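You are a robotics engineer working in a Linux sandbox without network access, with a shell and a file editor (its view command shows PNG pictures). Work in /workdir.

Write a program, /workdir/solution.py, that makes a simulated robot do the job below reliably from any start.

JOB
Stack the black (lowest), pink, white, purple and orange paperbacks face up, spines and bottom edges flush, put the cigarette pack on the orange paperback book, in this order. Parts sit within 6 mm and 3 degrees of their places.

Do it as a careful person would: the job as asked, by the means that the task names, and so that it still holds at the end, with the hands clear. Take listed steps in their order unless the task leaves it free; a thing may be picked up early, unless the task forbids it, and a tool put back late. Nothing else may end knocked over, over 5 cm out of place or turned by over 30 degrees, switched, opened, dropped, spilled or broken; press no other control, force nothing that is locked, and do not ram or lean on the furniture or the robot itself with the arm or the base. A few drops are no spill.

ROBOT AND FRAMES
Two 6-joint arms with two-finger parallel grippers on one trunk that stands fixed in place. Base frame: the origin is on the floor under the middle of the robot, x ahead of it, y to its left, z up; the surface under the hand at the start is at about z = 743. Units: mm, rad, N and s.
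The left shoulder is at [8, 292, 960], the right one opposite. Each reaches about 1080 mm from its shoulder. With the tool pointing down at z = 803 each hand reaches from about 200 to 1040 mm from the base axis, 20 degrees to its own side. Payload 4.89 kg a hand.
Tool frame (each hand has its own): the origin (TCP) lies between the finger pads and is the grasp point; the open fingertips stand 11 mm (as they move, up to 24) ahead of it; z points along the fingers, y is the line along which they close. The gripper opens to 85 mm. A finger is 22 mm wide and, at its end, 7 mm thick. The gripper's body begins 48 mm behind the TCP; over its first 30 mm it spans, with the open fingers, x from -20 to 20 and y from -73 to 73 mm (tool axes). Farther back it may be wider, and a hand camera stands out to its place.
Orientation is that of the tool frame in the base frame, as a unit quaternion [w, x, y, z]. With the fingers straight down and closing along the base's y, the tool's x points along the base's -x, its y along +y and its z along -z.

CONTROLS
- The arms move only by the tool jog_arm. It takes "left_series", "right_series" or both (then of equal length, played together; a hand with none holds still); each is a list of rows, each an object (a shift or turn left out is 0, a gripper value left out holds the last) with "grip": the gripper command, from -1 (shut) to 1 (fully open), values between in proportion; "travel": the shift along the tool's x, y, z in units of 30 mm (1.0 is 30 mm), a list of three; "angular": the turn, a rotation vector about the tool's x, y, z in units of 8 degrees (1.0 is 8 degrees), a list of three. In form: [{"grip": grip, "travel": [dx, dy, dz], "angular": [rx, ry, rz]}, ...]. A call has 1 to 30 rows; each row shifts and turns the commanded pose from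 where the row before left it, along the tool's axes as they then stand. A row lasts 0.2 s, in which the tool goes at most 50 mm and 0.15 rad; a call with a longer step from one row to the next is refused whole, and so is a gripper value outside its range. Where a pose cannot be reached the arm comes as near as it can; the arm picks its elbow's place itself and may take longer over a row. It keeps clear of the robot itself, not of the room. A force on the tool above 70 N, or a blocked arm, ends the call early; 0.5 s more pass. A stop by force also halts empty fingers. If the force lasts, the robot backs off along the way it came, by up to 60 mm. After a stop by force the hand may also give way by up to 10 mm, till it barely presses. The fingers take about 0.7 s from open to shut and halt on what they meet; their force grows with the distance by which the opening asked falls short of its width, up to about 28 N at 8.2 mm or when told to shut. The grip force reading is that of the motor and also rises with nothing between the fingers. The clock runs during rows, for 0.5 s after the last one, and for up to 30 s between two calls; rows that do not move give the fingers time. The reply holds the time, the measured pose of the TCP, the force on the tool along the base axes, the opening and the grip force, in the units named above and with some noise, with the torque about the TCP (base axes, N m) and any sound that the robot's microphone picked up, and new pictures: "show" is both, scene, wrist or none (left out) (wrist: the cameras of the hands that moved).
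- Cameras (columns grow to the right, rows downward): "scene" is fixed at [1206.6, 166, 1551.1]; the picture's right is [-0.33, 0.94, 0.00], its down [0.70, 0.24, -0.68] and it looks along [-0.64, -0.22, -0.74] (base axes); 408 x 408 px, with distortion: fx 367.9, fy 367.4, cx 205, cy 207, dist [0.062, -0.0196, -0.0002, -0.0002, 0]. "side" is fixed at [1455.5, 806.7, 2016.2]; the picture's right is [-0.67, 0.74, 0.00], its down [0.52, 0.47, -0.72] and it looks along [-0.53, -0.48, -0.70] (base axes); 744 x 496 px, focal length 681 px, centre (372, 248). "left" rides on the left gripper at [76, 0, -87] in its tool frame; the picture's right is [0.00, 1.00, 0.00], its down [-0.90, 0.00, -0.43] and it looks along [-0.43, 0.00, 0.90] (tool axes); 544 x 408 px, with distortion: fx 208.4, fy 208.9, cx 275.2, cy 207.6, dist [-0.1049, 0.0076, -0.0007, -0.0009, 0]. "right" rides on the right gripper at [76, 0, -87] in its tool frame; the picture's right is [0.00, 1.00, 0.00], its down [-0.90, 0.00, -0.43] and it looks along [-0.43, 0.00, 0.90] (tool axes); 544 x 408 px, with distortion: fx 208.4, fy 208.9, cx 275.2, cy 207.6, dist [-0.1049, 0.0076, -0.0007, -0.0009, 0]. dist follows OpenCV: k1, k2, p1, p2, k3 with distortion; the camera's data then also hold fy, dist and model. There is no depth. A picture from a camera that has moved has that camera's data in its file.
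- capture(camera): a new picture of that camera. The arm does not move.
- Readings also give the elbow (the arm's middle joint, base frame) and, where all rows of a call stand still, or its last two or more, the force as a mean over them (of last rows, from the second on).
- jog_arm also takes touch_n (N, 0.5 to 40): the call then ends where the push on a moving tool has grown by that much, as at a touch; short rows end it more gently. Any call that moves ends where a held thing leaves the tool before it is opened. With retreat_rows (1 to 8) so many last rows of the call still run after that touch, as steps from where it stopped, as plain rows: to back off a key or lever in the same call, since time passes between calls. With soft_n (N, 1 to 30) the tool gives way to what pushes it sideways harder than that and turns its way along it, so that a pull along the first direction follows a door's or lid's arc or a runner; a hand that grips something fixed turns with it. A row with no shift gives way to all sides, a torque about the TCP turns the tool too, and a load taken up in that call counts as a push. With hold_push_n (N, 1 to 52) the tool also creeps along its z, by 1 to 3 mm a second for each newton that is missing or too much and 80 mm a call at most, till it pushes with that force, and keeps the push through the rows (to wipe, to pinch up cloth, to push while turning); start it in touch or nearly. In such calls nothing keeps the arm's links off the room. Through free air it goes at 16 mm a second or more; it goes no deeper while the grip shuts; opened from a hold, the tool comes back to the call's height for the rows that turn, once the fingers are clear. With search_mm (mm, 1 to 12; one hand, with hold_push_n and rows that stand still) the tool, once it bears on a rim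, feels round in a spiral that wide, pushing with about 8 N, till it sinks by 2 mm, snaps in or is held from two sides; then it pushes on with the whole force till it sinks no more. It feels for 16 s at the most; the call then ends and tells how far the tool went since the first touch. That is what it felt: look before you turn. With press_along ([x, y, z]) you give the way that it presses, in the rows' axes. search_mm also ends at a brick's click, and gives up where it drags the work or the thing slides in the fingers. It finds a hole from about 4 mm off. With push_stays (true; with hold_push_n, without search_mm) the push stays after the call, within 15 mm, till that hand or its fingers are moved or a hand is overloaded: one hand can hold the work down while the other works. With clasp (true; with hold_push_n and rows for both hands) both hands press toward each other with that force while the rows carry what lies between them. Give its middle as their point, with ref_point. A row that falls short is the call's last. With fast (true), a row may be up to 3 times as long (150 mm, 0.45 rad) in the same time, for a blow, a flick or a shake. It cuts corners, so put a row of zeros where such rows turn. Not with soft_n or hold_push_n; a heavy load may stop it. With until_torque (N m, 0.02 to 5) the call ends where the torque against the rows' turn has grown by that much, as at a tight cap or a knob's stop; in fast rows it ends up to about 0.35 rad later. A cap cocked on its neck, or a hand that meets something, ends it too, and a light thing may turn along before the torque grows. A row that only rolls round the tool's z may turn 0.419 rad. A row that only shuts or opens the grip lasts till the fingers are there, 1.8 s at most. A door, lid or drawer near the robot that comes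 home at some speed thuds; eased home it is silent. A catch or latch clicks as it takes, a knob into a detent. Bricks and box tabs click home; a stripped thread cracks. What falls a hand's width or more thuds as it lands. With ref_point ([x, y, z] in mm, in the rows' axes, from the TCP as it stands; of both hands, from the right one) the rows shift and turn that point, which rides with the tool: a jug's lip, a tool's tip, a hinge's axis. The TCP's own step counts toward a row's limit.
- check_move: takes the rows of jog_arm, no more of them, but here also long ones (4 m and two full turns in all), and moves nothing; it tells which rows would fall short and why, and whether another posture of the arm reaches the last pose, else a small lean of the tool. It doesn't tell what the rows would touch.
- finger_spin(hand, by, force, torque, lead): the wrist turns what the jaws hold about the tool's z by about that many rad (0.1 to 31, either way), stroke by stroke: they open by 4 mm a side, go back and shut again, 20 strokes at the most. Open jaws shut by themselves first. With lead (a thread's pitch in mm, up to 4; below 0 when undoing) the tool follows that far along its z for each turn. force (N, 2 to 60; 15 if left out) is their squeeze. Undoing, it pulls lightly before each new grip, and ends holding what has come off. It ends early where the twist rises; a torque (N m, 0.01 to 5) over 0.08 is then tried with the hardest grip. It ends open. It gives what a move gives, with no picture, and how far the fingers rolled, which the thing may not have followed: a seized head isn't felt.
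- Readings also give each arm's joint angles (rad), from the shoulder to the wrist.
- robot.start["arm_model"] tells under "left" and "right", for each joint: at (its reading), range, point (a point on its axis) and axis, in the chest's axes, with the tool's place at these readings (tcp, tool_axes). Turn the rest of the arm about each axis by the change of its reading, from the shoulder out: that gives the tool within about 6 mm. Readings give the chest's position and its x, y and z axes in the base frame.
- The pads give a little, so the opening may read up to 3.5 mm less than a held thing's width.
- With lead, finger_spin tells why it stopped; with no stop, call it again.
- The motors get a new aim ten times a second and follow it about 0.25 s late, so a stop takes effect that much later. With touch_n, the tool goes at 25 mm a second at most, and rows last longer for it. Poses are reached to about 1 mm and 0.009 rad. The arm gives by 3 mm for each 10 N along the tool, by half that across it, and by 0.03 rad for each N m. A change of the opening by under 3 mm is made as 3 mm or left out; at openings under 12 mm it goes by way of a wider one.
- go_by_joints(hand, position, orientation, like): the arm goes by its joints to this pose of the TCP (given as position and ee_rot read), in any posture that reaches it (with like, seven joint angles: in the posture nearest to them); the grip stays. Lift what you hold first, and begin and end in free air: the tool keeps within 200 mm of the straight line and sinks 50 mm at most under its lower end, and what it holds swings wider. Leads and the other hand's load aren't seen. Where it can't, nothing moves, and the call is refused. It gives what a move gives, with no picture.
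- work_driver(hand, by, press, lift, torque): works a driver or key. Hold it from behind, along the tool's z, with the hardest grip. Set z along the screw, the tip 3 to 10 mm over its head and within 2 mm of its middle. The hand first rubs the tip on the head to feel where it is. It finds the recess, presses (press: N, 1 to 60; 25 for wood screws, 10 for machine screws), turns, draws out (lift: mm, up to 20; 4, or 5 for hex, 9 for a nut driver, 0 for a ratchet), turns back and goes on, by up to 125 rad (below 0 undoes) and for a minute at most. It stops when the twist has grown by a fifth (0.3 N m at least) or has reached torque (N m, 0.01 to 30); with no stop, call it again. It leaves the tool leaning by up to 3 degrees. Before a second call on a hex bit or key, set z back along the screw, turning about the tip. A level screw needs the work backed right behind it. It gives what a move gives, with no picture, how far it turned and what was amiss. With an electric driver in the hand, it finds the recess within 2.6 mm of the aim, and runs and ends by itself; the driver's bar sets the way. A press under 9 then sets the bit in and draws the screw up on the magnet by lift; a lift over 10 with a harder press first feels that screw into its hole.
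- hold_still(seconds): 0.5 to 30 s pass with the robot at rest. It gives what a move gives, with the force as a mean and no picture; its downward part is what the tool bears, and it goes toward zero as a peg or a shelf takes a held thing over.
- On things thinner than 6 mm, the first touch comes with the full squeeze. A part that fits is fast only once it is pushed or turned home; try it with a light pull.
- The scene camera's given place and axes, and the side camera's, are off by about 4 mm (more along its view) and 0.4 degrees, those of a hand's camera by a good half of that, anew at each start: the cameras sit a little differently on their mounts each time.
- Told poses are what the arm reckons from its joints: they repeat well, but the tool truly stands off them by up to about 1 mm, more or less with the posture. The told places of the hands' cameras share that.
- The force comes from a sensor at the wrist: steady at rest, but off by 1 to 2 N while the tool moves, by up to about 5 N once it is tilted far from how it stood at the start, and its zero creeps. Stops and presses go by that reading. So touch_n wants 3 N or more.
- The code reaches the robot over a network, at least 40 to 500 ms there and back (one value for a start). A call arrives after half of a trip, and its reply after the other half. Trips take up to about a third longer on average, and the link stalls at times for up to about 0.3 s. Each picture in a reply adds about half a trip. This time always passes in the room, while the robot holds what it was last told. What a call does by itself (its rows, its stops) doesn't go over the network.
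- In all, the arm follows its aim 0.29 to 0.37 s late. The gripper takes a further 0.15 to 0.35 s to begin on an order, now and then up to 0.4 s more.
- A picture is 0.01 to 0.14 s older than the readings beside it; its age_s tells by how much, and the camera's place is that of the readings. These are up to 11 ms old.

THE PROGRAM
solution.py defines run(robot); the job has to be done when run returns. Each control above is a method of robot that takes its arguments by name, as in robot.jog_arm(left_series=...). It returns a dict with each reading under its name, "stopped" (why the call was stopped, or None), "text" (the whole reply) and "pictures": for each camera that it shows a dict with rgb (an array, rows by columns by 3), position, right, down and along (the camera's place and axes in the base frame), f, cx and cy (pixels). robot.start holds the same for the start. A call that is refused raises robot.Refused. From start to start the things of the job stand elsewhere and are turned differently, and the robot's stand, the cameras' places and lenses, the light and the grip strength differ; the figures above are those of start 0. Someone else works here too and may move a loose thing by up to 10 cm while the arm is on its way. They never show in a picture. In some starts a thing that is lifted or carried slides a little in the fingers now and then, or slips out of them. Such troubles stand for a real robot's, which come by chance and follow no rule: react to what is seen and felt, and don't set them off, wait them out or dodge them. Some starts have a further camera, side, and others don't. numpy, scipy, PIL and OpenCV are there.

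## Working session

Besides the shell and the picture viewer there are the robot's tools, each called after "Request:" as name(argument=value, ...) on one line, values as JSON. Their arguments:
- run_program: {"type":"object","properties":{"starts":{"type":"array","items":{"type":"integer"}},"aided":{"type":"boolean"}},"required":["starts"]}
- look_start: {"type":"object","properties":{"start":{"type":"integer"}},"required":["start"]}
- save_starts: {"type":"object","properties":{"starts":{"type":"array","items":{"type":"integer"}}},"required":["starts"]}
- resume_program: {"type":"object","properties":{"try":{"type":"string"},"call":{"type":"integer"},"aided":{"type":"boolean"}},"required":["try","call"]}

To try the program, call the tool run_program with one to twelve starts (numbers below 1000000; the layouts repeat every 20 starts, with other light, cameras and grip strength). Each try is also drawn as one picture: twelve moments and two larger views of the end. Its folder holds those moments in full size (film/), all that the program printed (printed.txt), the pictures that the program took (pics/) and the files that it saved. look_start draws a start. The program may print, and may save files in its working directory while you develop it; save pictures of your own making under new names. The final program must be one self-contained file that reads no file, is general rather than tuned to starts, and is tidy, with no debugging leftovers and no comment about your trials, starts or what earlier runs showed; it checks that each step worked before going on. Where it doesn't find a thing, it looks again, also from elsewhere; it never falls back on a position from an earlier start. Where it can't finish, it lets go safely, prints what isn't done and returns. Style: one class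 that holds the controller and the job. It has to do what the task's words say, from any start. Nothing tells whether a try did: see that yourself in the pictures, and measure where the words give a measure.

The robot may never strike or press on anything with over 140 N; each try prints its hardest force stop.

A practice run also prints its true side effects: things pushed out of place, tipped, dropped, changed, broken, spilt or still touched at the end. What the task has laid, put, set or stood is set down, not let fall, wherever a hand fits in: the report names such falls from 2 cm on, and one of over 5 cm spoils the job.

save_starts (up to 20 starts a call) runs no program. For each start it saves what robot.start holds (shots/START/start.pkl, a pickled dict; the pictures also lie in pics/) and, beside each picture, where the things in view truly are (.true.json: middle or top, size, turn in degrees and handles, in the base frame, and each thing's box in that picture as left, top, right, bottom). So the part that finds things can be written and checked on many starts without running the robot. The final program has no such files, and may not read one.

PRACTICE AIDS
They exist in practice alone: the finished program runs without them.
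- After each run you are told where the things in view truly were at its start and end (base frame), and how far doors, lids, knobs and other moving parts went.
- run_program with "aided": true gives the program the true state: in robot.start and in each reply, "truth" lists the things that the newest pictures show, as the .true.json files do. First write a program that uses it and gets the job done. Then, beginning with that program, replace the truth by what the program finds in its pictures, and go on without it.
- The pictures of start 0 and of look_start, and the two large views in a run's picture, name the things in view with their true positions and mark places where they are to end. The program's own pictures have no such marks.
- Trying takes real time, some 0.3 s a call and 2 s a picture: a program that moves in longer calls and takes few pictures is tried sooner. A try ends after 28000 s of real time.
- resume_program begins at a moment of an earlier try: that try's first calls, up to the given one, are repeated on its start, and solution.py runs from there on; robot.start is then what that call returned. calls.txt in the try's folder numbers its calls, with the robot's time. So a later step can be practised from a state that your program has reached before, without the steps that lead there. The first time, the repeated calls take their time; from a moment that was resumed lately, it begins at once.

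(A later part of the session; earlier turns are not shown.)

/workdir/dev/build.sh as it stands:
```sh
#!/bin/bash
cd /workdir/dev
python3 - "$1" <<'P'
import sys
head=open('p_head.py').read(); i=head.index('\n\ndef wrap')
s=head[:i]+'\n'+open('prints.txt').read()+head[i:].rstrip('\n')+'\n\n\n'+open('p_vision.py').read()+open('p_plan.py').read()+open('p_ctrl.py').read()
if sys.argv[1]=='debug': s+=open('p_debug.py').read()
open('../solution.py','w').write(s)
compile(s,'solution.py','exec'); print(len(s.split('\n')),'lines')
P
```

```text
truly, parts that move: cover of the orange paperback book turns from 0 (shut) to 180 (open) degrees: -0 at the start, -0 to -0 on the way, -0 at the end; front half of the orange paperback book turns from 0 (shut) to 180 (open) degrees: -0 at the start, -0 to -0 on the way, -0 at the end; cover of the purple paperback book turns from 0 (shut) to 180 (open) degrees: -0 at the start, -0 to -0 on the way, -0 at the end; front half of the purple paperback book turns from 0 (shut) to 180 (open) degrees: -0 at the start, -0 to -0 on the way, -0 at the end; cover of the black paperback book turns from 0 (shut) to 180 (open) degrees: -0 at the start, -0 to -0 on the way, -0 at the end; front half of the black paperback book turns from 0 (shut) to 180 (open) degrees: -0 at the start, -0 to -0 on the way, -0 at the end; cover of the yellow paperback book turns from 0 (shut) to 180 (open) degrees: -0 at the start, -0 to -0 on the way, -0 at the end; front half of the yellow paperback book turns from 0 (shut) to 180 (open) degrees: -0 at the start, -0 to -0 on the way, -0 at the end
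stack 6 plans 11 ['!! obstacle [749.5 514.6   1.5  70.  103. ] 3', '!! hunted pack'] real 883s

start 729: the program ran to its end; ended at 699 s after 423 calls; force stops 0; side effects: none; picture: runs/038_start729/film.png
truly, at the start (base frame, mm): black paperback book middle [783.0, -365.0, 755.0], turned 105.0 degrees; pale pink paperback book middle [709.0, -282.0, 745.0], turned 155.0 degrees; white paperback book middle [512.0, -149.0, 746.0], turned 149.0 degrees; purple paperback book middle [643.0, 76.0, 748.0], turned 102.0 degrees; orange paperback book middle [655.0, 319.0, 747.0], turned 168.0 degrees; cigarette pack middle [873.0, 54.0, 753.0], turned 169.0 degrees; cover of the purple paperback book middle [643.0, 76.0, 762.0], turned to -0.0 degrees (shut 0.0, open 180.0); front half of the purple paperback book middle [643.0, 76.0, 757.0], turned to -0.0 degrees (shut 0.0, open 180.0); cover of the white paperback book middle [512.0, -149.0, 754.0], turned to -0.0 degrees (shut 0.0, open 180.0); cover of the pale pink paperback book middle [709.0, -282.0, 751.0], turned to -0.0 degrees (shut 0.0, open 180.0); front half of the pale pink paperback book middle [709.0, -282.0, 749.0], turned to -0.0 degrees (shut 0.0, open 180.0); front half of the white paperback book middle [512.0, -149.0, 751.0], turned to -0.0 degrees (shut 0.0, open 180.0); cover of the orange paperback book middle [655.0, 319.0, 758.0], turned to -0.0 degrees (shut 0.0, open 180.0); front half of the orange paperback book middle [655.0, 319.0, 754.0], turned to -0.0 degrees (shut 0.0, open 180.0); cover of the black paperback book middle [784.0, -365.0, 771.0], turned to -0.0 degrees (shut 0.0, open 180.0); front half of the black paperback book middle [783.0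, -365.0, 765.0], turned to -0.0 degrees (shut 0.0, open 180.0)
truly, at the end (base frame, mm): black paperback book middle [613.0, 29.0, 748.0], turned 63.0 degrees; pale pink paperback book middle [618.0, 26.0, 766.0], turned 64.0 degrees; white paperback book middle [620.0, 27.0, 776.0], turned 64.0 degrees; purple paperback book middle [628.0, 11.0, 790.0], turned 64.0 degrees; orange paperback book middle [629.0, 3.0, 809.0], turned 63.0 degrees; cigarette pack middle [632.0, 4.0, 831.0], turned 64.0 degrees; wooden book rack middle [605.0, 610.0, 808.0], turned -180.0 degrees; cigarette pack lid middle [594.0, 22.0, 834.0], turned to -0.0 degrees (shut 0.0, open 150.0); book middle [615.0, 685.0, 857.0], turned 90.0 degrees; cover of the white paperback book middle [620.0, 27.0, 784.0], turned to -0.0 degrees (shut 0.0, open 180.0); front half of the white paperback book middle [620.0, 27.0, 781.0], turned to -0.0 degrees (shut 0.0, open 180.0); cover of the black paperback book middle [613.0, 29.0, 763.0], turned to -0.0 degrees (shut 0.0, open 180.0); cover of the pale pink paperback book middle [618.0, 26.0, 772.0], turned to -0.0 degrees (shut 0.0, open 180.0); front half of the pale pink paperback book middle [618.0, 26.0, 770.0], turned to -0.0 degrees (shut 0.0, open 180.0); cover of the orange paperback book middle [629.0, 3.0, 820.0], turned to -0.0 degrees (shut 0.0, open 180.0); cover of the purple paperback book middle [628.0, 11.0, 804.0], turned to -0.0 degrees (shut 0.0, open 180.0)
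truly, parts that move: cover of the purple paperback book turns from 0 (shut) to 180 (open) degrees: -0 at the start, -0 to -0 on the way, -0 at the end; front half of the purple paperback book turns from 0 (shut) to 180 (open) degrees: -0 at the start, -0 to -0 on the way, -0 at the end; cover of the white paperback book turns from 0 (shut) to 180 (open) degrees: -0 at the start, -0 to -0 on the way, -0 at the end; cover of the pale pink paperback book turns from 0 (shut) to 180 (open) degrees: -0 at the start, -0 to -0 on the way, -0 at the end; front half of the pale pink paperback book turns from 0 (shut) to 180 (open) degrees: -0 at the start, -0 to -0 on the way, -0 at the end; front half of the white paperback book turns from 0 (shut) to 180 (open) degrees: -0 at the start, -0 to -0 on the way, -0 at the end; cover of the orange paperback book turns from 0 (shut) to 180 (open) degrees: -0 at the start, -0 to -0 on the way, -0 at the end; front half of the orange paperback book turns from 0 (shut) to 180 (open) degrees: -0 at the start, -0 to -0 on the way, -0 at the end
stack 6 plans 15 ['!! obstacle [847.9 461.6   1.5  70.  103. ] 3', 'close_in False purple cov 0.56 [10, 27] d[ 0.', "follow False {'touch_n': 4} {'left': (array(["] real 1233s

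start 731: the program ran to its end; ended at 747 s after 440 calls; force stops 0; side effects: none; picture: runs/038_start731/film.png
truly, at the start (base frame, mm): black paperback book middle [664.0, -367.0, 755.0], turned 100.0 degrees; pale pink paperback book middle [598.0, -278.0, 745.0], turned 150.0 degrees; white paperback book middle [410.0, -159.0, 746.0], turned 157.0 degrees; purple paperback book middle [637.0, 30.0, 748.0], turned -143.0 degrees; orange paperback book middle [521.0, 312.0, 747.0], turned 29.0 degrees; cigarette pack middle [871.0, -85.0, 753.0], turned -38.0 degrees; cover of the purple paperback book middle [637.0, 30.0, 762.0], turned to -0.0 degrees (shut 0.0, open 180.0); front half of the purple paperback book middle [637.0, 30.0, 757.0], turned to -0.0 degrees (shut 0.0, open 180.0); cover of the black paperback book middle [664.0, -368.0, 771.0], turned to -0.0 degrees (shut 0.0, open 180.0); cover of the orange paperback book middle [521.0, 312.0, 758.0], turned to -0.0 degrees (shut 0.0, open 180.0); front half of the black paperback book middle [664.0, -368.0, 765.0], turned to -0.0 degrees (shut 0.0, open 180.0); front half of the orange paperback book middle [521.0, 312.0, 754.0], turned to -0.0 degrees (shut 0.0, open 180.0); cover of the pale pink paperback book middle [598.0, -278.0, 751.0], turned to -0.0 degrees (shut 0.0, open 180.0); front half of the pale pink paperback book middle [598.0, -278.0, 749.0], turned to -0.0 degrees (shut 0.0, open 180.0); cover of the yellow paperback book middle [752.0, 462.0, 775.0], turned to -0.0 degrees (shut 0.0, open 180.0); front half of the yellow paperback book middle [752.0, 462.0, 772.0], turned to -0.0 degrees (shut 0.0, open 180.0)
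truly, at the end (base frame, mm): black paperback book middle [819.0, -180.0, 748.0], turned -150.0 degrees; pale pink paperback book middle [816.0, -174.0, 766.0], turned -150.0 degrees; white paperback book middle [815.0, -174.0, 776.0], turned -149.0 degrees; purple paperback book middle [818.0, -154.0, 790.0], turned -149.0 degrees; orange paperback book middle [818.0, -150.0, 809.0], turned -150.0 degrees; cigarette pack middle [816.0, -147.0, 831.0], turned -150.0 degrees; wooden book rack middle [505.0, 610.0, 808.0], turned 180.0 degrees; book middle [515.0, 685.0, 857.0], turned 90.0 degrees; cover of the yellow paperback book middle [752.0, 462.0, 775.0], turned to -0.0 degrees (shut 0.0, open 180.0); front half of the yellow paperback book middle [752.0, 462.0, 772.0], turned to -0.0 degrees (shut 0.0, open 180.0); yellow paperback book middle [752.0, 462.0, 765.0], turned 86.0 degrees; cover of the blue paperback book middle [750.0, 465.0, 760.0], turned to -0.0 degrees (shut 0.0, open 180.0); front half of the blue paperback book middle [750.0, 465.0, 756.0], turned to -0.0 degrees (shut 0.0, open 180.0); blue paperback book middle [750.0, 465.0, 747.0], turned 94.0 degrees; cigarette pack lid middle [838.0, -183.0, 834.0], turned to -0.0 degrees (shut 0.0, open 150.0); cover of the orange paperback book middle [818.0, -150.0, 820.0], turned to -0.0 degrees (shut 0.0, open 180.0)
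truly, parts that move: cover of the purple paperback book turns from 0 (shut) to 180 (open) degrees: -0 at the start, -0 to -0 on the way, -0 at the end; front half of the purple paperback book turns from 0 (shut) to 180 (open) degrees: -0 at the start, -0 to -0 on the way, -0 at the end; cover of the black paperback book turns from 0 (shut) to 180 (open) degrees: -0 at the start, -0 to -0 on the way, -0 at the end; cover of the orange paperback book turns from 0 (shut) to 180 (open) degrees: -0 at the start, -0 to -0 on the way, -0 at the end; front half of the black paperback book turns from 0 (shut) to 180 (open) degrees: -0 at the start, -0 to -0 on the way, -0 at the end; front half of the orange paperback book turns from 0 (shut) to 180 (open) degrees: -0 at the start, -0 to -0 on the way, -0 at the end; cover of the pale pink paperback book turns from 0 (shut) to 180 (open) degrees: -0 at the start, -0 to -0 on the way, -0 at the end; front half of the pale pink paperback book turns from 0 (shut) to 180 (open) degrees: -0 at the start, -0 to -0 on the way, -0 at the end
stack 6 plans 16 ['!! obstacle [749.1 463.6   1.5  70.  103. ] 3', 'in_place pack False off 3.4 [-0.2  3.  -0.8]'] real 1207s

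start 732: the program ran to its end; ended at 648 s after 412 calls; force stops 0; side effects: none; picture: runs/038_start732/film.png
truly, at the start (base frame, mm): black paperback book middle [657.0, -356.0, 755.0], turned 114.0 degrees; pale pink paperback book middle [572.0, -286.0, 745.0], turned 164.0 degrees; white paperback book middle [412.0, -158.0, 746.0], turned 165.0 degrees; purple paperback book middle [580.0, 75.0, 748.0], turned 78.0 degrees; orange paperback book middle [529.0, 315.0, 747.0], turned -17.0 degrees; cigarette pack middle [842.0, -80.0, 753.0], turned 50.0 degrees; cover of the purple paperback book middle [580.0, 75.0, 762.0], turned to -0.0 degrees (shut 0.0, open 180.0); front half of the purple paperback book middle [580.0, 75.0, 757.0], turned to -0.0 degrees (shut 0.0, open 180.0); cover of the black paperback book middle [658.0, -357.0, 771.0], turned to -0.0 degrees (shut 0.0, open 180.0); front half of the black paperback book middle [658.0, -357.0, 765.0], turned to -0.0 degrees (shut 0.0, open 180.0); cover of the pale pink paperback book middle [572.0, -286.0, 751.0], turned to -0.0 degrees (shut 0.0, open 180.0); front half of the pale pink paperback book middle [572.0, -286.0, 749.0], turned to -0.0 degrees (shut 0.0, open 180.0); cover of the orange paperback book middle [529.0, 315.0, 758.0], turned to -0.0 degrees (shut 0.0, open 180.0); front half of the orange paperback book middle [529.0, 315.0, 754.0], turned to -0.0 degrees (shut 0.0, open 180.0); cover of the white paperback book middle [412.0, -158.0, 754.0], turned to -0.0 degrees (shut 0.0, open 180.0); front half of the white paperback book middle [412.0, -158.0, 751.0], turned to -0.0 degrees (shut 0.0, open 180.0)
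truly, at the end (base frame, mm): black paperback book middle [756.0, -61.0, 748.0], turned 145.0 degrees; pale pink paperback book middle [760.0, -56.0, 766.0], turned 145.0 degrees; white paperback book middle [760.0, -55.0, 776.0], turned 145.0 degrees; purple paperback book middle [779.0, -46.0, 790.0], turned 146.0 degrees; orange paperback book middle [785.0, -47.0, 809.0], turned 146.0 degrees; cigarette pack middle [787.0, -46.0, 831.0], turned 146.0 degrees; wooden book rack middle [505.0, 610.0, 808.0], turned -180.0 degrees; book middle [515.0, 685.0, 857.0], turned 90.0 degrees; cover of the yellow paperback book middle [752.0, 462.0, 775.0], turned to -0.0 degrees (shut 0.0, open 180.0); front half of the yellow paperback book middle [752.0, 462.0, 772.0], turned to -0.0 degrees (shut 0.0, open 180.0); yellow paperback book middle [752.0, 462.0, 765.0], turned 86.0 degrees; cover of the blue paperback book middle [750.0, 465.0, 760.0], turned to -0.0 degrees (shut 0.0, open 180.0); front half of the blue paperback book middle [750.0, 465.0, 756.0], turned to -0.0 degrees (shut 0.0, open 180.0); blue paperback book middle [750.0, 465.0, 747.0], turned 94.0 degrees; cigarette pack lid middle [764.0, -81.0, 834.0], turned to -0.0 degrees (shut 0.0, open 150.0)
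truly, parts that move: cover of the purple paperback book turns from 0 (shut) to 180 (open) degrees: -0 at the start, -0 to -0 on the way, -0 at the end; front half of the purple paperback book turns from 0 (shut) to 180 (open) degrees: -0 at the start, -0 to -0 on the way, -0 at the end; cover of the black paperback book turns from 0 (shut) to 180 (open) degrees: -0 at the start, -0 to -0 on the way, -0 at the end; front half of the black paperback book turns from 0 (shut) to 180 (open) degrees: -0 at the start, -0 to -0 on the way, -0 at the end; cover of the pale pink paperback book turns from 0 (shut) to 180 (open) degrees: -0 at the start, -0 to -0 on the way, -0 at the end; front half of the pale pink paperback book turns from 0 (shut) to 180 (open) degrees: -0 at the start, -0 to -0 on the way, -0 at the end; cover of the orange paperback book turns from 0 (shut) to 180 (open) degrees: -0 at the start, -0 to -0 on the way, -0 at the end; front half of the orange paperback book turns from 0 (shut) to 180 (open) degrees: -0 at the start, -0 to -0 on the way, -0 at the end
stack 6 plans 15 ['!! obstacle [747.9 462.8   1.5  70.  103. ] 3', 'close_in False white cov 0.00 [] d[0. 0. 0. 0', 'hover False white', 'close_in False white cov 1.00 [13] d[0.7 1.7 '] real 1075s

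start 733: the program ran to its end; ended at 861 s after 492 calls; force stops 0; side effects: none; picture: runs/038_start733/film.png
truly, at the start (base frame, mm): black paperback book middle [824.0, -322.0, 755.0], turned 102.0 degrees; pale pink paperback book middle [756.0, -234.0, 745.0], turned 152.0 degrees; white paperback book middle [563.0, -90.0, 746.0], turned 149.0 degrees; purple paperback book middle [774.0, 79.0, 748.0], turned 177.0 degrees; orange paperback book middle [754.0, 348.0, 747.0], turned -102.0 degrees; cigarette pack middle [956.0, 61.0, 753.0], turned 115.0 degrees; cover of the pale pink paperback book middle [756.0, -234.0, 751.0], turned to -0.0 degrees (shut 0.0, open 180.0); front half of the pale pink paperback book middle [756.0, -234.0, 749.0], turned to -0.0 degrees (shut 0.0, open 180.0); cover of the white paperback book middle [563.0, -90.0, 754.0], turned to -0.0 degrees (shut 0.0, open 180.0); front half of the white paperback book middle [563.0, -90.0, 751.0], turned to -0.0 degrees (shut 0.0, open 180.0); cover of the black paperback book middle [825.0, -322.0, 771.0], turned to -0.0 degrees (shut 0.0, open 180.0); front half of the black paperback book middle [825.0, -322.0, 765.0], turned to -0.0 degrees (shut 0.0, open 180.0); cover of the purple paperback book middle [774.0, 79.0, 762.0], turned to -0.0 degrees (shut 0.0, open 180.0); front half of the purple paperback book middle [774.0, 79.0, 757.0], turned to -0.0 degrees (shut 0.0, open 180.0); cover of the orange paperback book middle [754.0, 348.0, 758.0], turned to -0.0 degrees (shut 0.0, open 180.0); front half of the orange paperback book middle [754.0, 348.0, 754.0], turned to -0.0 degrees (shut 0.0, open 180.0)
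truly, at the end (base frame, mm): black paperback book middle [718.0, -138.0, 748.0], turned 146.0 degrees; pale pink paperback book middle [720.0, -133.0, 766.0], turned 146.0 degrees; white paperback book middle [721.0, -133.0, 776.0], turned 146.0 degrees; purple paperback book middle [740.0, -126.0, 790.0], turned 146.0 degrees; orange paperback book middle [744.0, -124.0, 809.0], turned 146.0 degrees; cigarette pack middle [744.0, -123.0, 831.0], turned 145.0 degrees; cigarette pack lid middle [720.0, -158.0, 834.0], turned to -0.0 degrees (shut 0.0, open 150.0); cover of the white paperback book middle [721.0, -133.0, 784.0], turned to -0.0 degrees (shut 0.0, open 180.0); front half of the white paperback book middle [721.0, -133.0, 781.0], turned to -0.0 degrees (shut 0.0, open 180.0); cover of the pale pink paperback book middle [720.0, -133.0, 772.0], turned to -0.0 degrees (shut 0.0, open 180.0); cover of the orange paperback book middle [744.0, -124.0, 820.0], turned to -0.0 degrees (shut 0.0, open 180.0); cover of the black paperback book middle [718.0, -138.0, 763.0], turned to -0.0 degrees (shut 0.0, open 180.0); front half of the pale pink paperback book middle [720.0, -133.0, 770.0], turned to -0.0 degrees (shut 0.0, open 180.0); front half of the orange paperback book middle [744.0, -124.0, 816.0], turned to -0.0 degrees (shut 0.0, open 180.0); cover of the purple paperback book middle [740.0, -126.0, 804.0], turned to -0.0 degrees (shut 0.0, open 180.0); front half of the black paperback book middle [718.0, -138.0, 758.0], turned to -0.0 degrees (shut 0.0, open 180.0)
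truly, parts that move: cover of the pale pink paperback book turns from 0 (shut) to 180 (open) degrees: -0 at the start, -0 to -0 on the way, -0 at the end; front half of the pale pink paperback book turns from 0 (shut) to 180 (open) degrees: -0 at the start, -0 to -0 on the way, -0 at the end; cover of the white paperback book turns from 0 (shut) to 180 (open) degrees: -0 at the start, -0 to -0 on the way, -0 at the end; front half of the white paperback book turns from 0 (shut) to 180 (open) degrees: -0 at the start, -0 to -0 on the way, -0 at the end; cover of the black paperback book turns from 0 (shut) to 180 (open) degrees: -0 at the start, -0 to -0 on the way, -0 at the end; front half of the black paperback book turns from 0 (shut) to 180 (open) degrees: -0 at the start, -0 to -0 on the way, -0 at the end; cover of the purple paperback book turns from 0 (shut) to 180 (open) degrees: -0 at the start, -0 to -0 on the way, -0 at the end; front half of the purple paperback book turns from 0 (shut) to 180 (open) degrees: -0 at the start, -0 to -0 on the way, -0 at the end
stack 6 plans 16 ['!! obstacle [902.  512.2   1.5  70.  103. ] 3'] real 1366s

start 736: the program ran to its end; ended at 558 s after 341 calls; force stops 0; side effects: none; picture: runs/038_start736/film.png
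truly, at the start (base frame, mm): black paperback book middle [590.0, -368.0, 755.0], turned 90.0 degrees; pale pink paperback book middle [540.0, -269.0, 745.0], turned 140.0 degrees; white paperback book middle [388.0, -137.0, 746.0], turned 139.0 degrees; purple paperback book middle [491.0, 113.0, 748.0], turned 73.0 degrees; orange paperback book middle [492.0, 308.0, 747.0], turned -85.0 degrees; cigarette pack middle [795.0, -116.0, 753.0], turned 66.0 degrees; cover of the black paperback book middle [590.0, -368.0, 771.0], turned to -0.0 degrees (shut 0.0, open 180.0); front half of the black paperback book middle [590.0, -368.0, 765.0], turned to -0.0 degrees (shut 0.0, open 180.0); cover of the purple paperback book middle [491.0, 113.0, 762.0], turned to -0.0 degrees (shut 0.0, open 180.0); front half of the purple paperback book middle [491.0, 113.0, 757.0], turned to -0.0 degrees (shut 0.0, open 180.0); cover of the pale pink paperback book middle [540.0, -269.0, 751.0], turned to -0.0 degrees (shut 0.0, open 180.0); front half of the pale pink paperback book middle [540.0, -269.0, 749.0], turned to -0.0 degrees (shut 0.0, open 180.0); cover of the orange paperback book middle [492.0, 308.0, 758.0], turned to -0.0 degrees (shut 0.0, open 180.0); front half of the orange paperback book middle [492.0, 308.0, 754.0], turned to -0.0 degrees (shut 0.0, open 180.0); cigarette pack lid middle [756.0, -99.0, 756.0], turned to -0.0 degrees (shut 0.0, open 150.0); cover of the white paperback book middle [388.0, -137.0, 754.0], turned to -0.0 degrees (shut 0.0, open 180.0)
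truly, at the end (base frame, mm): black paperback book middle [680.0, -19.0, 748.0], turned 135.0 degrees; pale pink paperback book middle [684.0, -16.0, 766.0], turned 135.0 degrees; white paperback book middle [684.0, -12.0, 776.0], turned 136.0 degrees; purple paperback book middle [703.0, -9.0, 790.0], turned 135.0 degrees; orange paperback book middle [709.0, -12.0, 809.0], turned 135.0 degrees; cigarette pack middle [711.0, -9.0, 831.0], turned 134.0 degrees; wooden book rack middle [455.0, 610.0, 808.0], turned 180.0 degrees; cover of the yellow paperback book middle [702.0, 462.0, 775.0], turned to -0.0 degrees (shut 0.0, open 180.0); front half of the yellow paperback book middle [702.0, 462.0, 772.0], turned to -0.0 degrees (shut 0.0, open 180.0); yellow paperback book middle [702.0, 462.0, 765.0], turned 86.0 degrees; cover of the blue paperback book middle [700.0, 465.0, 760.0], turned to -0.0 degrees (shut 0.0, open 180.0); front half of the blue paperback book middle [700.0, 465.0, 756.0], turned to -0.0 degrees (shut 0.0, open 180.0); blue paperback book middle [700.0, 465.0, 747.0], turned 94.0 degrees; book middle [465.0, 685.0, 857.0], turned 90.0 degrees; cigarette pack lid middle [681.0, -38.0, 834.0], turned to -0.0 degrees (shut 0.0, open 150.0); cover of the orange paperback book middle [709.0, -12.0, 820.0], turned to -0.0 degrees (shut 0.0, open 180.0)
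truly, parts that move: cover of the black paperback book turns from 0 (shut) to 180 (open) degrees: -0 at the start, -0 to -0 on the way, -0 at the end; front half of the black paperback book turns from 0 (shut) to 180 (open) degrees: -0 at the start, -0 to -0 on the way, -0 at the end; cover of the purple paperback book turns from 0 (shut) to 180 (open) degrees: -0 at the start, -0 to -0 on the way, -0 at the end; front half of the purple paperback book turns from 0 (shut) to 180 (open) degrees: -0 at the start, -0 to -0 on the way, -0 at the end; cover of the pale pink paperback book turns from 0 (shut) to 180 (open) degrees: -0 at the start, -0 to -0 on the way, -0 at the end; front half of the pale pink paperback book turns from 0 (shut) to 180 (open) degrees: -0 at the start, -0 to -0 on the way, -0 at the end; cover of the orange paperback book turns from 0 (shut) to 180 (open) degrees: -0 at the start, -0 to -0 on the way, -0 at the end; front half of the orange paperback book turns from 0 (shut) to 180 (open) degrees: -0 at the start, -0 to -0 on the way, -0 at the end
stack 6 plans 13 ['!! obstacle [702.5 461.4   1.5  70.  103. ] 3', 'close_in False pack cov 0.00 [] d[0. 0. 0. 0.'] real 968s

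start 738: the program ran to its end; ended at 552 s after 364 calls; force stops 0; side effects: none; picture: runs/038_start738/film.png
truly, at the start (base frame, mm): black paperback book middle [668.0, -282.0, 755.0], turned 103.0 degrees; pale pink paperback book middle [598.0, -195.0, 745.0], turned 153.0 degrees; white paperback book middle [410.0, -59.0, 746.0], turned 157.0 degrees; purple paperback book middle [588.0, 160.0, 748.0], turned 81.0 degrees; orange paperback book middle [644.0, 394.0, 747.0], turned -67.0 degrees; cigarette pack middle [766.0, 188.0, 753.0], turned -91.0 degrees; cover of the purple paperback book middle [588.0, 160.0, 762.0], turned to -0.0 degrees (shut 0.0, open 180.0); cover of the orange paperback book middle [644.0, 394.0, 758.0], turned to -0.0 degrees (shut 0.0, open 180.0); front half of the purple paperback book middle [588.0, 160.0, 757.0], turned to -0.0 degrees (shut 0.0, open 180.0); front half of the orange paperback book middle [644.0, 394.0, 754.0], turned to -0.0 degrees (shut 0.0, open 180.0); cigarette pack lid middle [808.0, 187.0, 756.0], turned to -0.0 degrees (shut 0.0, open 150.0); cover of the black paperback book middle [668.0, -282.0, 771.0], turned to -0.0 degrees (shut 0.0, open 180.0); front half of the black paperback book middle [668.0, -282.0, 765.0], turned to -0.0 degrees (shut 0.0, open 180.0); cover of the pale pink paperback book middle [598.0, -195.0, 751.0], turned to -0.0 degrees (shut 0.0, open 180.0); front half of the pale pink paperback book middle [598.0, -195.0, 749.0], turned to -0.0 degrees (shut 0.0, open 180.0); cover of the yellow paperback book middle [752.0, 562.0, 775.0], turned to -0.0 degrees (shut 0.0, open 180.0)
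truly, at the end (base frame, mm): black paperback book middle [812.0, -106.0, 748.0], turned 176.0 degrees; pale pink paperback book middle [812.0, -99.0, 766.0], turned 176.0 degrees; white paperback book middle [811.0, -99.0, 776.0], turned 176.0 degrees; purple paperback book middle [825.0, -84.0, 790.0], turned 176.0 degrees; orange paperback book middle [828.0, -80.0, 809.0], turned 175.0 degrees; cigarette pack middle [829.0, -80.0, 831.0], turned 175.0 degrees; cover of the yellow paperback book middle [752.0, 562.0, 775.0], turned to -0.0 degrees (shut 0.0, open 180.0); wooden book rack middle [505.0, 710.0, 808.0], turned 180.0 degrees; front half of the yellow paperback book middle [752.0, 562.0, 772.0], turned to -0.0 degrees (shut 0.0, open 180.0); yellow paperback book middle [752.0, 562.0, 765.0], turned 86.0 degrees; cover of the blue paperback book middle [750.0, 565.0, 760.0], turned to -0.0 degrees (shut 0.0, open 180.0); front half of the blue paperback book middle [750.0, 565.0, 756.0], turned to -0.0 degrees (shut 0.0, open 180.0); blue paperback book middle [750.0, 565.0, 747.0], turned 94.0 degrees; cigarette pack lid middle [825.0, -122.0, 834.0], turned to -0.0 degrees (shut 0.0, open 150.0)
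truly, parts that move: cover of the purple paperback book turns from 0 (shut) to 180 (open) degrees: -0 at the start, -0 to -0 on the way, -0 at the end; cover of the orange paperback book turns from 0 (shut) to 180 (open) degrees: -0 at the start, -0 to -0 on the way, -0 at the end; front half of the purple paperback book turns from 0 (shut) to 180 (open) degrees: -0 at the start, -0 to -0 on the way, -0 at the end; front half of the orange paperback book turns from 0 (shut) to 180 (open) degrees: -0 at the start, -0 to -0 on the way, -0 at the end; cigarette pack lid turns from 0 (shut) to 150 (open) degrees: -0 at the start, -0 to -0 on the way, -0 at the end; cover of the black paperback book turns from 0 (shut) to 180 (open) degrees: -0 at the start, -0 to -0 on the way, -0 at the end; front half of the black paperback book turns from 0 (shut) to 180 (open) degrees: -0 at the start, -0 to -0 on the way, -0 at the end; cover of the pale pink paperback book turns from 0 (shut) to 180 (open) degrees: -0 at the start, -0 to -0 on the way, -0 at the end
stack 6 plans 13 ['!! obstacle [752.  561.3   1.5  70.  103. ] 3', "follow False {'touch_n': 4} {'left': (array([", '!! hunted pack'] real 957s

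start 712: the program ran to its end; ended at 639 s after 409 calls; force stops 0; side effects: none; picture: runs/038_start712/film.png
truly, at the start (base frame, mm): black paperback book middle [657.0, -356.0, 755.0], turned 114.0 degrees; pale pink paperback book middle [572.0, -286.0, 745.0], turned 164.0 degrees; white paperback book middle [412.0, -158.0, 746.0], turned 165.0 degrees; purple paperback book middle [580.0, 75.0, 748.0], turned 78.0 degrees; orange paperback book middle [529.0, 315.0, 747.0], turned -17.0 degrees; cigarette pack middle [842.0, -80.0, 753.0], turned 50.0 degrees; cover of the purple paperback book middle [580.0, 75.0, 762.0], turned to -0.0 degrees (shut 0.0, open 180.0); front half of the purple paperback book middle [580.0, 75.0, 757.0], turned to -0.0 degrees (shut 0.0, open 180.0); cover of the pale pink paperback book middle [572.0, -286.0, 751.0], turned to -0.0 degrees (shut 0.0, open 180.0); front half of the pale pink paperback book middle [572.0, -286.0, 749.0], turned to -0.0 degrees (shut 0.0, open 180.0); cover of the black paperback book middle [658.0, -357.0, 771.0], turned to -0.0 degrees (shut 0.0, open 180.0); front half of the black paperback book middle [658.0, -357.0, 765.0], turned to -0.0 degrees (shut 0.0, open 180.0); cover of the white paperback book middle [412.0, -158.0, 754.0], turned to -0.0 degrees (shut 0.0, open 180.0); front half of the white paperback book middle [412.0, -158.0, 751.0], turned to -0.0 degrees (shut 0.0, open 180.0); cover of the orange paperback book middle [529.0, 315.0, 758.0], turned to -0.0 degrees (shut 0.0, open 180.0); front half of the orange paperback book middle [529.0, 315.0, 754.0], turned to -0.0 degrees (shut 0.0, open 180.0)
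truly, at the end (base frame, mm): black paperback book middle [759.0, -62.0, 748.0], turned 144.0 degrees; pale pink paperback book middle [762.0, -57.0, 766.0], turned 144.0 degrees; white paperback book middle [763.0, -56.0, 776.0], turned 144.0 degrees; purple paperback book middle [781.0, -47.0, 790.0], turned 146.0 degrees; orange paperback book middle [787.0, -49.0, 809.0], turned 144.0 degrees; cigarette pack middle [789.0, -48.0, 831.0], turned 144.0 degrees; wooden book rack middle [505.0, 610.0, 808.0], turned -180.0 degrees; book middle [515.0, 685.0, 857.0], turned 90.0 degrees; cover of the yellow paperback book middle [752.0, 462.0, 775.0], turned to -0.0 degrees (shut 0.0, open 180.0); front half of the yellow paperback book middle [752.0, 462.0, 772.0], turned to -0.0 degrees (shut 0.0, open 180.0); yellow paperback book middle [752.0, 462.0, 765.0], turned 86.0 degrees; cover of the blue paperback book middle [750.0, 465.0, 760.0], turned to -0.0 degrees (shut 0.0, open 180.0); front half of the blue paperback book middle [750.0, 465.0, 756.0], turned to -0.0 degrees (shut 0.0, open 180.0); blue paperback book middle [750.0, 465.0, 747.0], turned 94.0 degrees; cigarette pack lid middle [764.0, -82.0, 834.0], turned to -0.0 degrees (shut 0.0, open 150.0)
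truly, parts that move: cover of the purple paperback book turns from 0 (shut) to 180 (open) degrees: -0 at the start, -0 to -0 on the way, -0 at the end; front half of the purple paperback book turns from 0 (shut) to 180 (open) degrees: -0 at the start, -0 to -0 on the way, -0 at the end; cover of the pale pink paperback book turns from 0 (shut) to 180 (open) degrees: -0 at the start, -0 to -0 on the way, -0 at the end; front half of the pale pink paperback book turns from 0 (shut) to 180 (open) degrees: -0 at the start, -0 to -0 on the way, -0 at the end; cover of the black paperback book turns from 0 (shut) to 180 (open) degrees: -0 at the start, -0 to -0 on the way, -0 at the end; front half of the black paperback book turns from 0 (shut) to 180 (open) degrees: -0 at the start, -0 to -0 on the way, -0 at the end; cover of the white paperback book turns from 0 (shut) to 180 (open) degrees: -0 at the start, -0 to -0 on the way, -0 at the end; front half of the white paperback book turns from 0 (shut) to 180 (open) degrees: -0 at the start, -0 to -0 on the way, -0 at the end
stack 6 plans 13 ['!! obstacle [749.6 462.8   1.5  70.  103. ] 3', "follow False {'touch_n': 4} {'left': (array([", 'in_place orange False off 3.6 [1.  0.6 1.3]'] real 1175s
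```

```bash
cd /workdir; for d in runs/038_*; do echo $d; grep -E "on way|strayed" $d/log.txt | awk '{ if ($0 ~ /UNSEEN/) printf "U "; else if ($0 ~ /strayed/) printf "S "; else { for(i=1;i<=NF;i++) if ($i=="off") printf "%s ", $(i+1) } } END {print ""}'; done; grep -v "hold " runs/038_start712/log.txt | sed -n '/PLAN orange/,$p' | cut -c1-220 | head -50
```

```text
runs/038_start712
0.7 2.7 3.1 U U U U U 1.4 1.2 4.1 4.4 3.0 4.0 3.7 0.5 0.2 3.4 2.6 4.1 4.4 0.4 0.4 2.7 11.2 8.1 
runs/038_start722
0.7 1.0 2.0 3.4 1.3 2.0 4.2 0.5 1.2 4.8 6.3 0.4 0.9 0.5 0.4 2.4 
runs/038_start726
0.7 0.8 1.1 1.1 3.1 1.2 1.4 1.4 2.1 3.5 4.1 4.0 0.5 0.6 0.9 1.4 3.5 6.8 9.8 1.5 1.6 3.0 0.6 0.7 0.5 1.1 1.8 0.6 0.5 0.5 0.6 0.6 0.6 5.1 1.0 1.5 2.1 3.1 4.3 6.2 8.4 10.6 
runs/038_start728
1.2 1.1 1.2 2.1 5.8 0.5 0.7 0.6 0.5 1.4 0.7 
runs/038_start729
0.4 0.2 1.3 1.7 1.0 2.1 1.5 1.7 0.4 0.2 2.3 2.5 2.4 2.2 1.7 U U U 2.9 U 3.2 
runs/038_start731
0.7 0.7 2.4 2.4 3.8 8.1 9.6 13.8 0.8 1.1 4.4 0.1 0.4 0.1 0.7 0.5 0.9 0.9 0.5 0.4 2.5 
runs/038_start732
1.3 1.6 2.1 5.5 5.7 8.6 10.0 14.0 0.9 1.4 2.9 2.8 2.8 2.9 3.4 0.5 0.2 2.8 3.2 4.3 4.0 0.5 0.6 3.2 4.5 7.3 2.6 2.7 3.9 0.2 0.3 
runs/038_start733
0.1 0.5 0.2 0.3 1.2 1.8 2.3 0.5 0.3 2.1 2.2 0.7 1.0 1.8 1.6 0.8 1.1 3.6 0.6 0.7 3.7 7.1 8.9 14.3 17.2 0.5 0.4 1.0 1.6 2.9 2.0 1.0 1.0 2.2 1.7 0.6 0.8 3.5 6.7 9.4 1.9 U 2.0 1.5 U 
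runs/038_start736
0.7 1.1 2.2 3.2 6.4 9.0 1.7 1.8 0.6 1.2 1.1 1.2 0.6 0.5 4.2 6.9 9.0 
runs/038_start738
0.5 0.7 1.9 1.8 7.3 7.8 9.2 11.0 1.7 1.3 1.2 0.8 1.6 5.4 
 235   384 PLAN orange -> orange ('push', "('left', 0, np.int64(2))", '(664.4 250.0 -17.5)') 0.9s
 239   392      see True orange (529.7 314.0 -17.4) lv0.0  cov 1.00 [26, 27] d[1.  0.7 0.6 0.1] z16.5 tilt 0.4 moved 1.7
 243   396    on way orange (529.7 314.0 -17.4)  off 0.4 ['left', 'scene'] cov 1.00 [18, 27] d[-0.1  0.3  0.9 -0.1] z16.8 tilt 0.7 []
 244   399       follow True {'touch_n': 5} {'left': (array([0.3, 0.3, 0.2]), array([ 0.1, -0.2,  0. ]), array([162.6,   0. ]))}
 248   400    on way orange (529.7 314.0 -17.4)  off 0.4 ['left', 'scene'] cov 1.00 [8, 27] d[-0.2  0.1  1.   0.1] z16.9 tilt 0.2 []
 249   404       follow True {'touch_n': 12} {'left': (array([-0.6, -0.2,  0.2]), array([-1.1,  0.6,  0.4]), array([162.6,   0. ]))}
 252   404    on way orange (570.1 294.8 -17.4)  off 2.7 ['left', 'scene'] cov 1.00 [7, 27] d[-0.6  2.1  1.  -0.3] z17.0 tilt 0.4 []
 253   408       follow True {'touch_n': 12} {'left': (array([-0. , -0.1, -0.2]), array([-1. ,  0.4,  0.2]), array([162.5,   0. ]))}
 256   408    on way orange (610.5 275.6 -17.5)  off 11.2 ['left', 'scene'] cov 0.89 [7, 24] d[-1.1  5.1  1.6 -3.4] z17.5 tilt 0.4 []
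 257   412       follow True {'touch_n': 12} {'left': (array([ 0.3, -0.2,  0. ]), array([-1.1,  0.5,  0. ]), array([162.5,   0. ]))}
 260   412    on way orange (651.0 256.4 -17.5)  off 8.1 ['left', 'right', 'scene'] cov 1.00 [7, 6, 27] d[2.6 7.1 1.2 0.5] z17.1 tilt 0.7 []
 261   415       follow True {'touch_n': 12} {'left': (array([ 0.2,  0.5, -0.1]), array([-1.1,  0.5,  0.3]), array([162.5,   0. ]))}
 266   419      see True orange (667.2 258.1 -17.4) lv0.0  cov 1.00 [26, 10, 27] d[-1.6 -0.3  2.1  0.3] z16.6 tilt 0.2 moved 8.7
 266   419      searched ['orange 1']
 266   419 PLAN orange -> orange ('drag', "('left', np.float64(3.0509736486577643), np.float64(0.0))", '(655.7 215.2 -17.4)') 10.1s
 270   430      see True orange (666.8 258.2 -17.4) lv0.0  cov 1.00 [26, 6, 27] d[-0.4  0.2 -0.7 -0. ] z15.7 tilt 0.5 moved 0.4
 273   434    close_in True orange cov 0.67 [18] d[ 1.1  0.5 -0.2  0. ] z15.7 tilt 0.6
 274   438       STOP stopped in row 12 (left hand): the force on the tool changed by as much as was asked; the commanded 
 274   438       follow False {'touch_n': 4} {'left': (array([-0.2,  0. ,  6.1]), array([ 0. , -0.1,  1.8]), array([174.8,   0. ]))}
 277   443       STOP stopped in row 3 (left hand): the held thing left the tool; the commanded pose is now the measured o
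 281   445      see True orange (660.0 223.1 -17.3) lv0.0  cov 1.00 [26, 7, 27] d[-0.6 -0.4  1.1  0.1] z15.8 tilt 0.5 moved 9.1
 281   445      searched ['orange 1']
 281   445 PLAN orange -> orange ('carry', '1', '(560.0 60.0 45.0)') 1.1s
 285   452      see True orange (660.6 222.3 -17.3) lv0.0  cov 1.00 [27, 26, 27] d[ 0.6 -0.8  0.7 -0.1] z16.6 tilt 0.5 moved 1.1
 288   456    close_in True orange cov 0.96 [24, 3] d[ 0.3 -0.5  0.9  0.2] z17.6 tilt 0.8
 289   459       follow True {'touch_n': 5} {'left': (array([ 0.7, -0.1, -0.1]), array([ 0.3, -0.1,  0.3]), array([72.7,  2.5])), 'right': (array([ 0.1, -0.3, -0.4]), array([ 0.1,  0.2, -0.3]), array([252.7,   2.5]))}
 312   494      see True orange (560.9 59.9 44.8) lv0.0  cov 1.00 [26, 25, 13] d[ 0.9 -0.1  0.2 -0.2] z16.1 tilt 0.2 moved 1.2
 312   494 PLAN orange -> orange ('stack', '0', '(787.3 -49.1 144.2)') 0.7s
 316   500      see True orange (561.1 59.6 45.0) lv0.0  cov 1.00 [26, 26, 17] d[ 0.1 -0.3  1.5  0.2] z17.4 tilt 0.4 moved 0.6
 319   504    close_in True orange cov 0.89 [15, 18] d[ 0.3 -0.   0.1  0.2] z17.4 tilt 0.6
 320   508       follow True {'touch_n': 5} {'left': (array([0.4, 0.6, 0.2]), array([ 0. , -0.4,  0.2]), array([45. ,  2.5])), 'right': (array([-0. ,  0.9,  0.2]), array([0.2, 0.2, 0.6]), array([225. ,   2.5]))}
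 323   511       travel failed {'left': array([ 0.1, -0.6,  0.7, -0. ,  0. ]), 'right': array([ 1.1,  0.7,  0.8, -0. ,  0. ])}
 337   532    stack_unmoved True cov 1.00 [65, 61] d[ 0.2 -0.3  0.4  0. ] z62.5 tilt 0.2
 337   532    centre_for [0. 0. 0.] cov 0.44 [10, 2] d[-1.7 -1.7 -0.2 -0.3] z87.4 tilt 1.1
 350   552      see True orange (785.7 -49.0 145.5) lv61.9  cov 0.93 [16, 21, 2] d[-1.3  0.   0.4  1.2] z78.2 tilt 0.4 moved 4.0
 350   552   in_place orange False off 3.6 [1.  0.6 1.3]
 350   552 PLAN orange -> orange ('stack', '3', '(787.8 -49.2 144.2)') 0.2s
 354   558      see True orange (786.4 -48.4 145.4) lv61.9  cov 1.00 [24, 27, 27] d[ 0.6  0.7  0.5 -0. ] z78.6 tilt 0.6 moved 1.0
 357   561    close_in True orange cov 0.93 [6, 24] d[-0.   0.1  0.8  0.1] z79.7 tilt 0.9
 358   564       follow True {'touch_n': 5} {'left': (array([ 0.4, -0.1, -0.1]), array([ 0. , -0.3,  0.1]), array([55.4,  2.5])), 'right': (array([ 0. , -0.3,  0.7]), array([-0.3,  0.5, -0.2]), array([235.4,   2.5]))}
 369   575    stack_unmoved True cov 0.48 [21, 23] d[-0.6 -0.3  0.2  0.5] z62.3 tilt 1.1
 369   575    centre_for [0. 0. 0.] cov 0.93 [20, 25] d[ 0.9  1.2  1.7 -0. ] z89.3 tilt 1.0
 379   591      see True orange (787.5 -49.3 144.1) lv61.9  cov 1.00 [24, 26, 27] d[-0.4 -0.1  0.8 -0.1] z78.6 tilt 0.6 moved 0.6
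 379   591   in_place orange True off 0.8 [-0.5 -0.2 -0.1]
 379   591 PLAN pack -> pack ('stack', '0', '(785.5 -52.9 144.1)') 1.4s
 384   599      see True pack (757.7 206.8 3.9) lv0.0  cov 1.00 [13, 13] d[0.5 0.7 1.3 0.1] z22.3 tilt 1.3 moved 0.7
 387   602    close_in True pack cov 0.85 [11] d[ 0.1 -0.8 -1.4 -0.2] z19.6 tilt 2.8
 388   606       follow True {'touch_n': 5} {'left': (array([ 0.3, -0.2, -0.8]), array([-0.2, -0.2,  0.1]), array([93.9,  0. ]))}
 391   612       pinch True 45.9 7.0
 392   613       pinch True 45.9 6.4
```

```bash
cd /workdir; python3 dev/meas.py <<E
722 852 -129 -179 851 -121 -179 851 -121 -179 861 -105 -179 866 -102 -179 867 -101 -179
726 713 -159 147 716 -154 147 717 -153 146 735 -147 146 741 -143 146 741 -142 146
728 755 -156 168 756 -150 168 756 -149 168 769 -136 168 777 -133 168 776 -132 168
729 613 29 63 618 26 64 620 27 64 628 11 64 629 3 63 632 4 64
731 819 -180 -150 816 -174 -150 815 -174 -149 818 -154 -149 818 -150 -150 816 -147 -150
732 756 -61 145 760 -56 145 760 -55 145 779 -46 146 785 -47 146 787 -46 146
733 718 -138 146 720 -133 146 721 -133 146 740 -126 146 744 -124 146 744 -123 145
736 680 -19 135 684 -16 135 684 -12 136 703 -9 135 709 -12 135 711 -9 134
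738 812 -106 176 812 -99 176 811 -99 176 825 -84 176 828 -80 175 829 -80 175
712 759 -62 144 762 -57 144 763 -56 144 781 -47 146 787 -49 144 789 -48 144
E
cat dev/meas.py; for d in runs/038_*; do echo $d; grep -E "False|hunted|STOP|SOUND|LOST|failed" $d/log.txt | grep -v "touch_n': 3" | cut -c1-170; done
```

```text
722 1.7/0 1.0/0 1.0/0 0.3/0 1.4/0 OK
726 0.7/0 1.1/-1 2.1/-1 1.7/-1 1.0/0 OK
728 0.5/0 0.5/0 0.7/0 2.2/0 1.4/0 OK
729 0.8/1 0.4/1 1.7/1 1.7/0 3.2/1 OK
731 0.4/0 0.6/1 2.1/1 0.6/0 3.6/0 OK
732 0.4/0 0.9/0 2.5/1 1.6/1 2.2/0 OK
733 1.7/0 1.4/0 1.7/0 1.2/0 1.0/-1 OK
736 1.7/0 1.4/1 0.9/0 1.9/0 3.6/-1 OK
738 0.7/0 0.5/0 1.4/0 0.4/-1 1.0/0 OK
712 0.9/0 0.7/0 2.3/2 0.5/0 2.2/0 OK
import sys,numpy as np
OFF=[(0,-6.5),(1,-7),(-10,-23),(-14.5,-27)]
for line in sys.stdin:
    if not line.strip(): continue
    v=list(map(float,line.split())); s=int(v[0]); S=np.reshape(v[1:],(6,3)); a=np.radians(S[0,2]); R=np.array([[np.cos(a),-np.sin(a)],[np.sin(a),np.cos(a)]])
    e=[np.linalg.norm(S[i+1,:2]-S[0,:2]-R@o) for i,o in enumerate(OFF)]+[np.linalg.norm(S[5,:2]-S[4,:2])]
    d=[(S[i,2]-S[0 if i<5 else 4,2]+90)%180-90 if i==5 else (S[i,2]-S[0,2]+180)%360-180 for i in range(1,6)]
    print(s,' '.join('%.1f/%d'%x for x in zip(e,d)),'OK' if max(e)<6 and max(map(abs,d))<3 else 'FAIL')
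runs/038_start712
 274   438       STOP stopped in row 12 (left hand): the force on the tool changed by as much as was asked; the commanded 
 274   438       follow False {'touch_n': 4} {'left': (array([-0.2,  0. ,  6.1]), array([ 0. , -0.1,  1.8]), array([174.8,   0. ]))}
 277   443       STOP stopped in row 3 (left hand): the held thing left the tool; the commanded pose is now the measured o
 323   511       travel failed {'left': array([ 0.1, -0.6,  0.7, -0. ,  0. ]), 'right': array([ 1.1,  0.7,  0.8, -0. ,  0. ])}
 350   552   in_place orange False off 3.6 [1.  0.6 1.3]
runs/038_start722
runs/038_start726
 353   606   in_place purple False off 3.1 [ 1.1 -2.4 -0.3]
 403   688       STOP stopped in row 8 (left hand): the force on the tool changed by as much as was asked; the commanded p
 559   893   in_place pack False off 5.0 [-0.2  4.2 -1.5]
runs/038_start728
 148   256       travel failed {'left': array([-0.4, -0.2, -1.1, -0. , -0. ]), 'right': array([-0.3, -0.1,  0.2,  0. ,  0. ])}
 278   450      see False pack (858.8 39.6 -144.2) lv0.0  cov 0.00 [] d[0. 0. 0. 0.] z21.0 tilt 0.0 moved 0.0
 282   457      see False pack (858.8 39.6 -144.2) lv0.0  cov 0.00 [] d[0. 0. 0. 0.] z21.0 tilt 0.0 moved 0.0
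 286   463   !! hunted pack
runs/038_start729
  21    68    close_in False purple cov 0.56 [10, 27] d[ 0.9  1.6 -0.  -1.9] z20.0 tilt 1.0
 299   511       STOP stopped in row 12 (left hand): the force on the tool changed by as much as was asked; the commanded 
 299   511       follow False {'touch_n': 4} {'left': (array([-0.1, -0.4,  5.8]), array([0.4, 0.3, 0.1]), array([180.1,   0. ]))}
 302   516       STOP stopped in row 3 (left hand): the held thing left the tool; the commanded pose is now the measured o
 416   690       STOP stopped in row 7 (left hand): the force on the tool changed by as much as was asked; the commanded p
runs/038_start731
  31    81       STOP stopped in row 7 (right hand): the force on the tool changed by as much as was asked; the commanded 
 169   329       travel failed {'left': array([-0.1,  0.2, -0.4,  0. ,  0. ]), 'right': array([-0.2,  1.1,  0.3,  0. ,  0. ])}
 286   508      see False orange (519.9 312.3 29.1) lv0.0  cov 1.00 [27] d[-4.5 -1.1 -3.8 -1.2] z12.1 tilt 1.4 moved 4.3
 412   710       STOP stopped in row 6 (right hand): the force on the tool changed by as much as was asked; the commanded 
 418   715   in_place pack False off 3.4 [-0.2  3.  -0.8]
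runs/038_start732
 173   286    close_in False white cov 0.00 [] d[0. 0. 0. 0.] z13.1 tilt 0.0
 178   291    hover False white
 178   291    close_in False white cov 1.00 [13] d[0.7 1.7 0.8 0.4] z21.8 tilt 1.6
runs/038_start733
runs/038_start736
 119   221       travel failed {'left': array([-0.7, -0.4, -0.2, -0. ,  0. ]), 'right': array([-0.1, -0.9,  0. ,  0. , -0. ])}
 316   521    close_in False pack cov 0.00 [] d[0. 0. 0. 0.] z21.0 tilt 0.0
runs/038_start738
  97   170       travel failed {'left': array([ 0. , -0.5,  0.2,  0. , -0. ]), 'right': array([ 0.8, -0.3,  0.2,  0. , -0. ])}
 223   358       STOP stopped in row 12 (left hand): the force on the tool changed by as much as was asked; the commanded 
 223   358       follow False {'touch_n': 4} {'left': (array([ 0.1, -0.1,  6.1]), array([-0.3, -0.6,  1.2]), array([187.1,   0. ]))}
 226   363       STOP stopped in row 3 (left hand): the held thing left the tool; the commanded pose is now the measured o
 268   408      see False pack (771.6 188.4 -90.5) lv0.0  cov 1.00 [7, 13] d[ 3.7 -1.4 -0.5  0.6] z20.5 tilt 0.5 moved 4.2
 328   501       STOP stopped in row 7 (left hand): the force on the tool changed by as much as was asked; the commanded p
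 359   541      see False pack (828.8 -83.5 175.1) lv77.8  cov 0.00 [] d[0. 0. 0. 0.] z99.0 tilt 0.0 moved 0.0
 363   548   !! hunted pack
```

```bash
cd /workdir; bash dev/build.sh final; awk 'length>120' solution.py | wc -l; cp solution.py dev/sol_039.py; grep -n "#" solution.py | cut -c1-150; python3 -m pyflakes solution.py 2>&1 | head
```

```text
1564 lines
0
21:# Lengths are in mm, angles in rad and forces in N. Levels and tip heights count from the table top.
25:PILE = "yellow"  # the upper of two spare books on the long table, which have to stay where they are
28:PILE_MARGIN = 14  # by which the lower spare book stands out
30:RIM = (312, 345)  # inner and outer radius of the round table's wooden rim
32:REACH = (330, 910)  # of an upright tool, from its arm's base
33:LEAN_GAIN = 220  # reach that a leaning tool gains, times the sine of its lean
34:FINGER = 22  # width of a finger
35:FINGER_BACK = 12  # thickness of a finger a little above its tip
36:FINGER_GAP = 6  # between the fingers and a book's edge as they go down
37:PACK_GRASP = -4  # along the pack from its middle, which keeps the fingers off the lid
39:PACK_PINCH = (53.1, 49.9, 46.7, 43.5)  # small steps to a light squeeze, since the pack's walls are thin
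40:PACK_LEAD = 4.5  # of the pack's middle toward its lid, so that its body lies centred on the book
43:WORK_DEPTH = 645  # the hands stay this near the round table's middle, clear of what else stands on the long table
44:HOVER = 130  # height of the fingertips on free moves
45:TIP_CLEARANCE = 1.2  # between clasping fingertips and what the book lies on
46:CLASP_LEAN = np.radians(2.5)  # outward, so that the fingertips' inner edges bear on a book's lower half
48:CLASP_STIFFNESS = 3.3  # N for each mm that a hand is told to go into a book's edge
49:PUSH_FACE = 7  # the least height of an edge that pushing fingers need
50:PUSH_SHAPES = [  # slant against the edge's normal, and turn for each mm
52:BRUSH = 14  # how far a pushed thing may shove a loose one
54:PUSH_LEG = 3  # of those lengths between two looks
55:PUSH_STRAY = 20  # how far a corner of a pushed thing may get off its way
58:HANDY = np.array([620, 0])  # where both hands work with ease
59:DOUBTFUL = 5  # the extra cost of leaving a thing where no way to take it is seen yet
62:SURVEY = [  # x, y, z and heading in degrees, of the left and the right hand
70:# The print on each top face: grey levels on a 2 mm grid, one byte a cell, deflated.
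149:# ---------------------------------------------------------------- seeing
150:# A pose is [x, y, z, tilt about x, tilt about y, yaw] of the middle of a top face (mm, rad).
151:# In a thing's own frame x runs from the spine to the fore-edge and y from the foot to the head.
384:# ---------------------------------------------------------------- planning
385:# A spot is [x, y, yaw]; arrays of many have these last. A box is a spot and two half sizes; arrays have these first.
386:# A layout maps names to things (spot, level, top, leaning, fixed). A cost of 1 is about one handling.
506:        limit = 80 if side % 2 else 74 - 0.09 * abs(spots[..., 1])  # degrees askew at which the arms near each other
584:    aside = aside * (name != PACK)  # which is too slick to follow a slant
626:    found = np.zeros((0, 9))  # x, y, yaw, cost, row of the start, posture, side, shape, length
782:    shifts = 0.4 * SIZES[name][0] * unit(np.radians(np.arange(0, 360, 15)))  # after which a finger is still on it
863:# ---------------------------------------------------------------- hand geometry
864:# A stance is [x, y, z of the TCP, heading of the tool's x, lean of the wrist toward that heading].
928:# ---------------------------------------------------------------- the job
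944:        self.drift = np.zeros(3)  # from where the hands put a book to where the cameras then see it
948:    # ------------------------------------------------------------ moving
1035:    # ------------------------------------------------------------ looking
1194:    # ------------------------------------------------------------ pushing and dragging
1267:    # ------------------------------------------------------------ carrying books
1427:    # ------------------------------------------------------------ the pack
1481:    # ------------------------------------------------------------ the whole job
python3.13: No module named pyflakes
```

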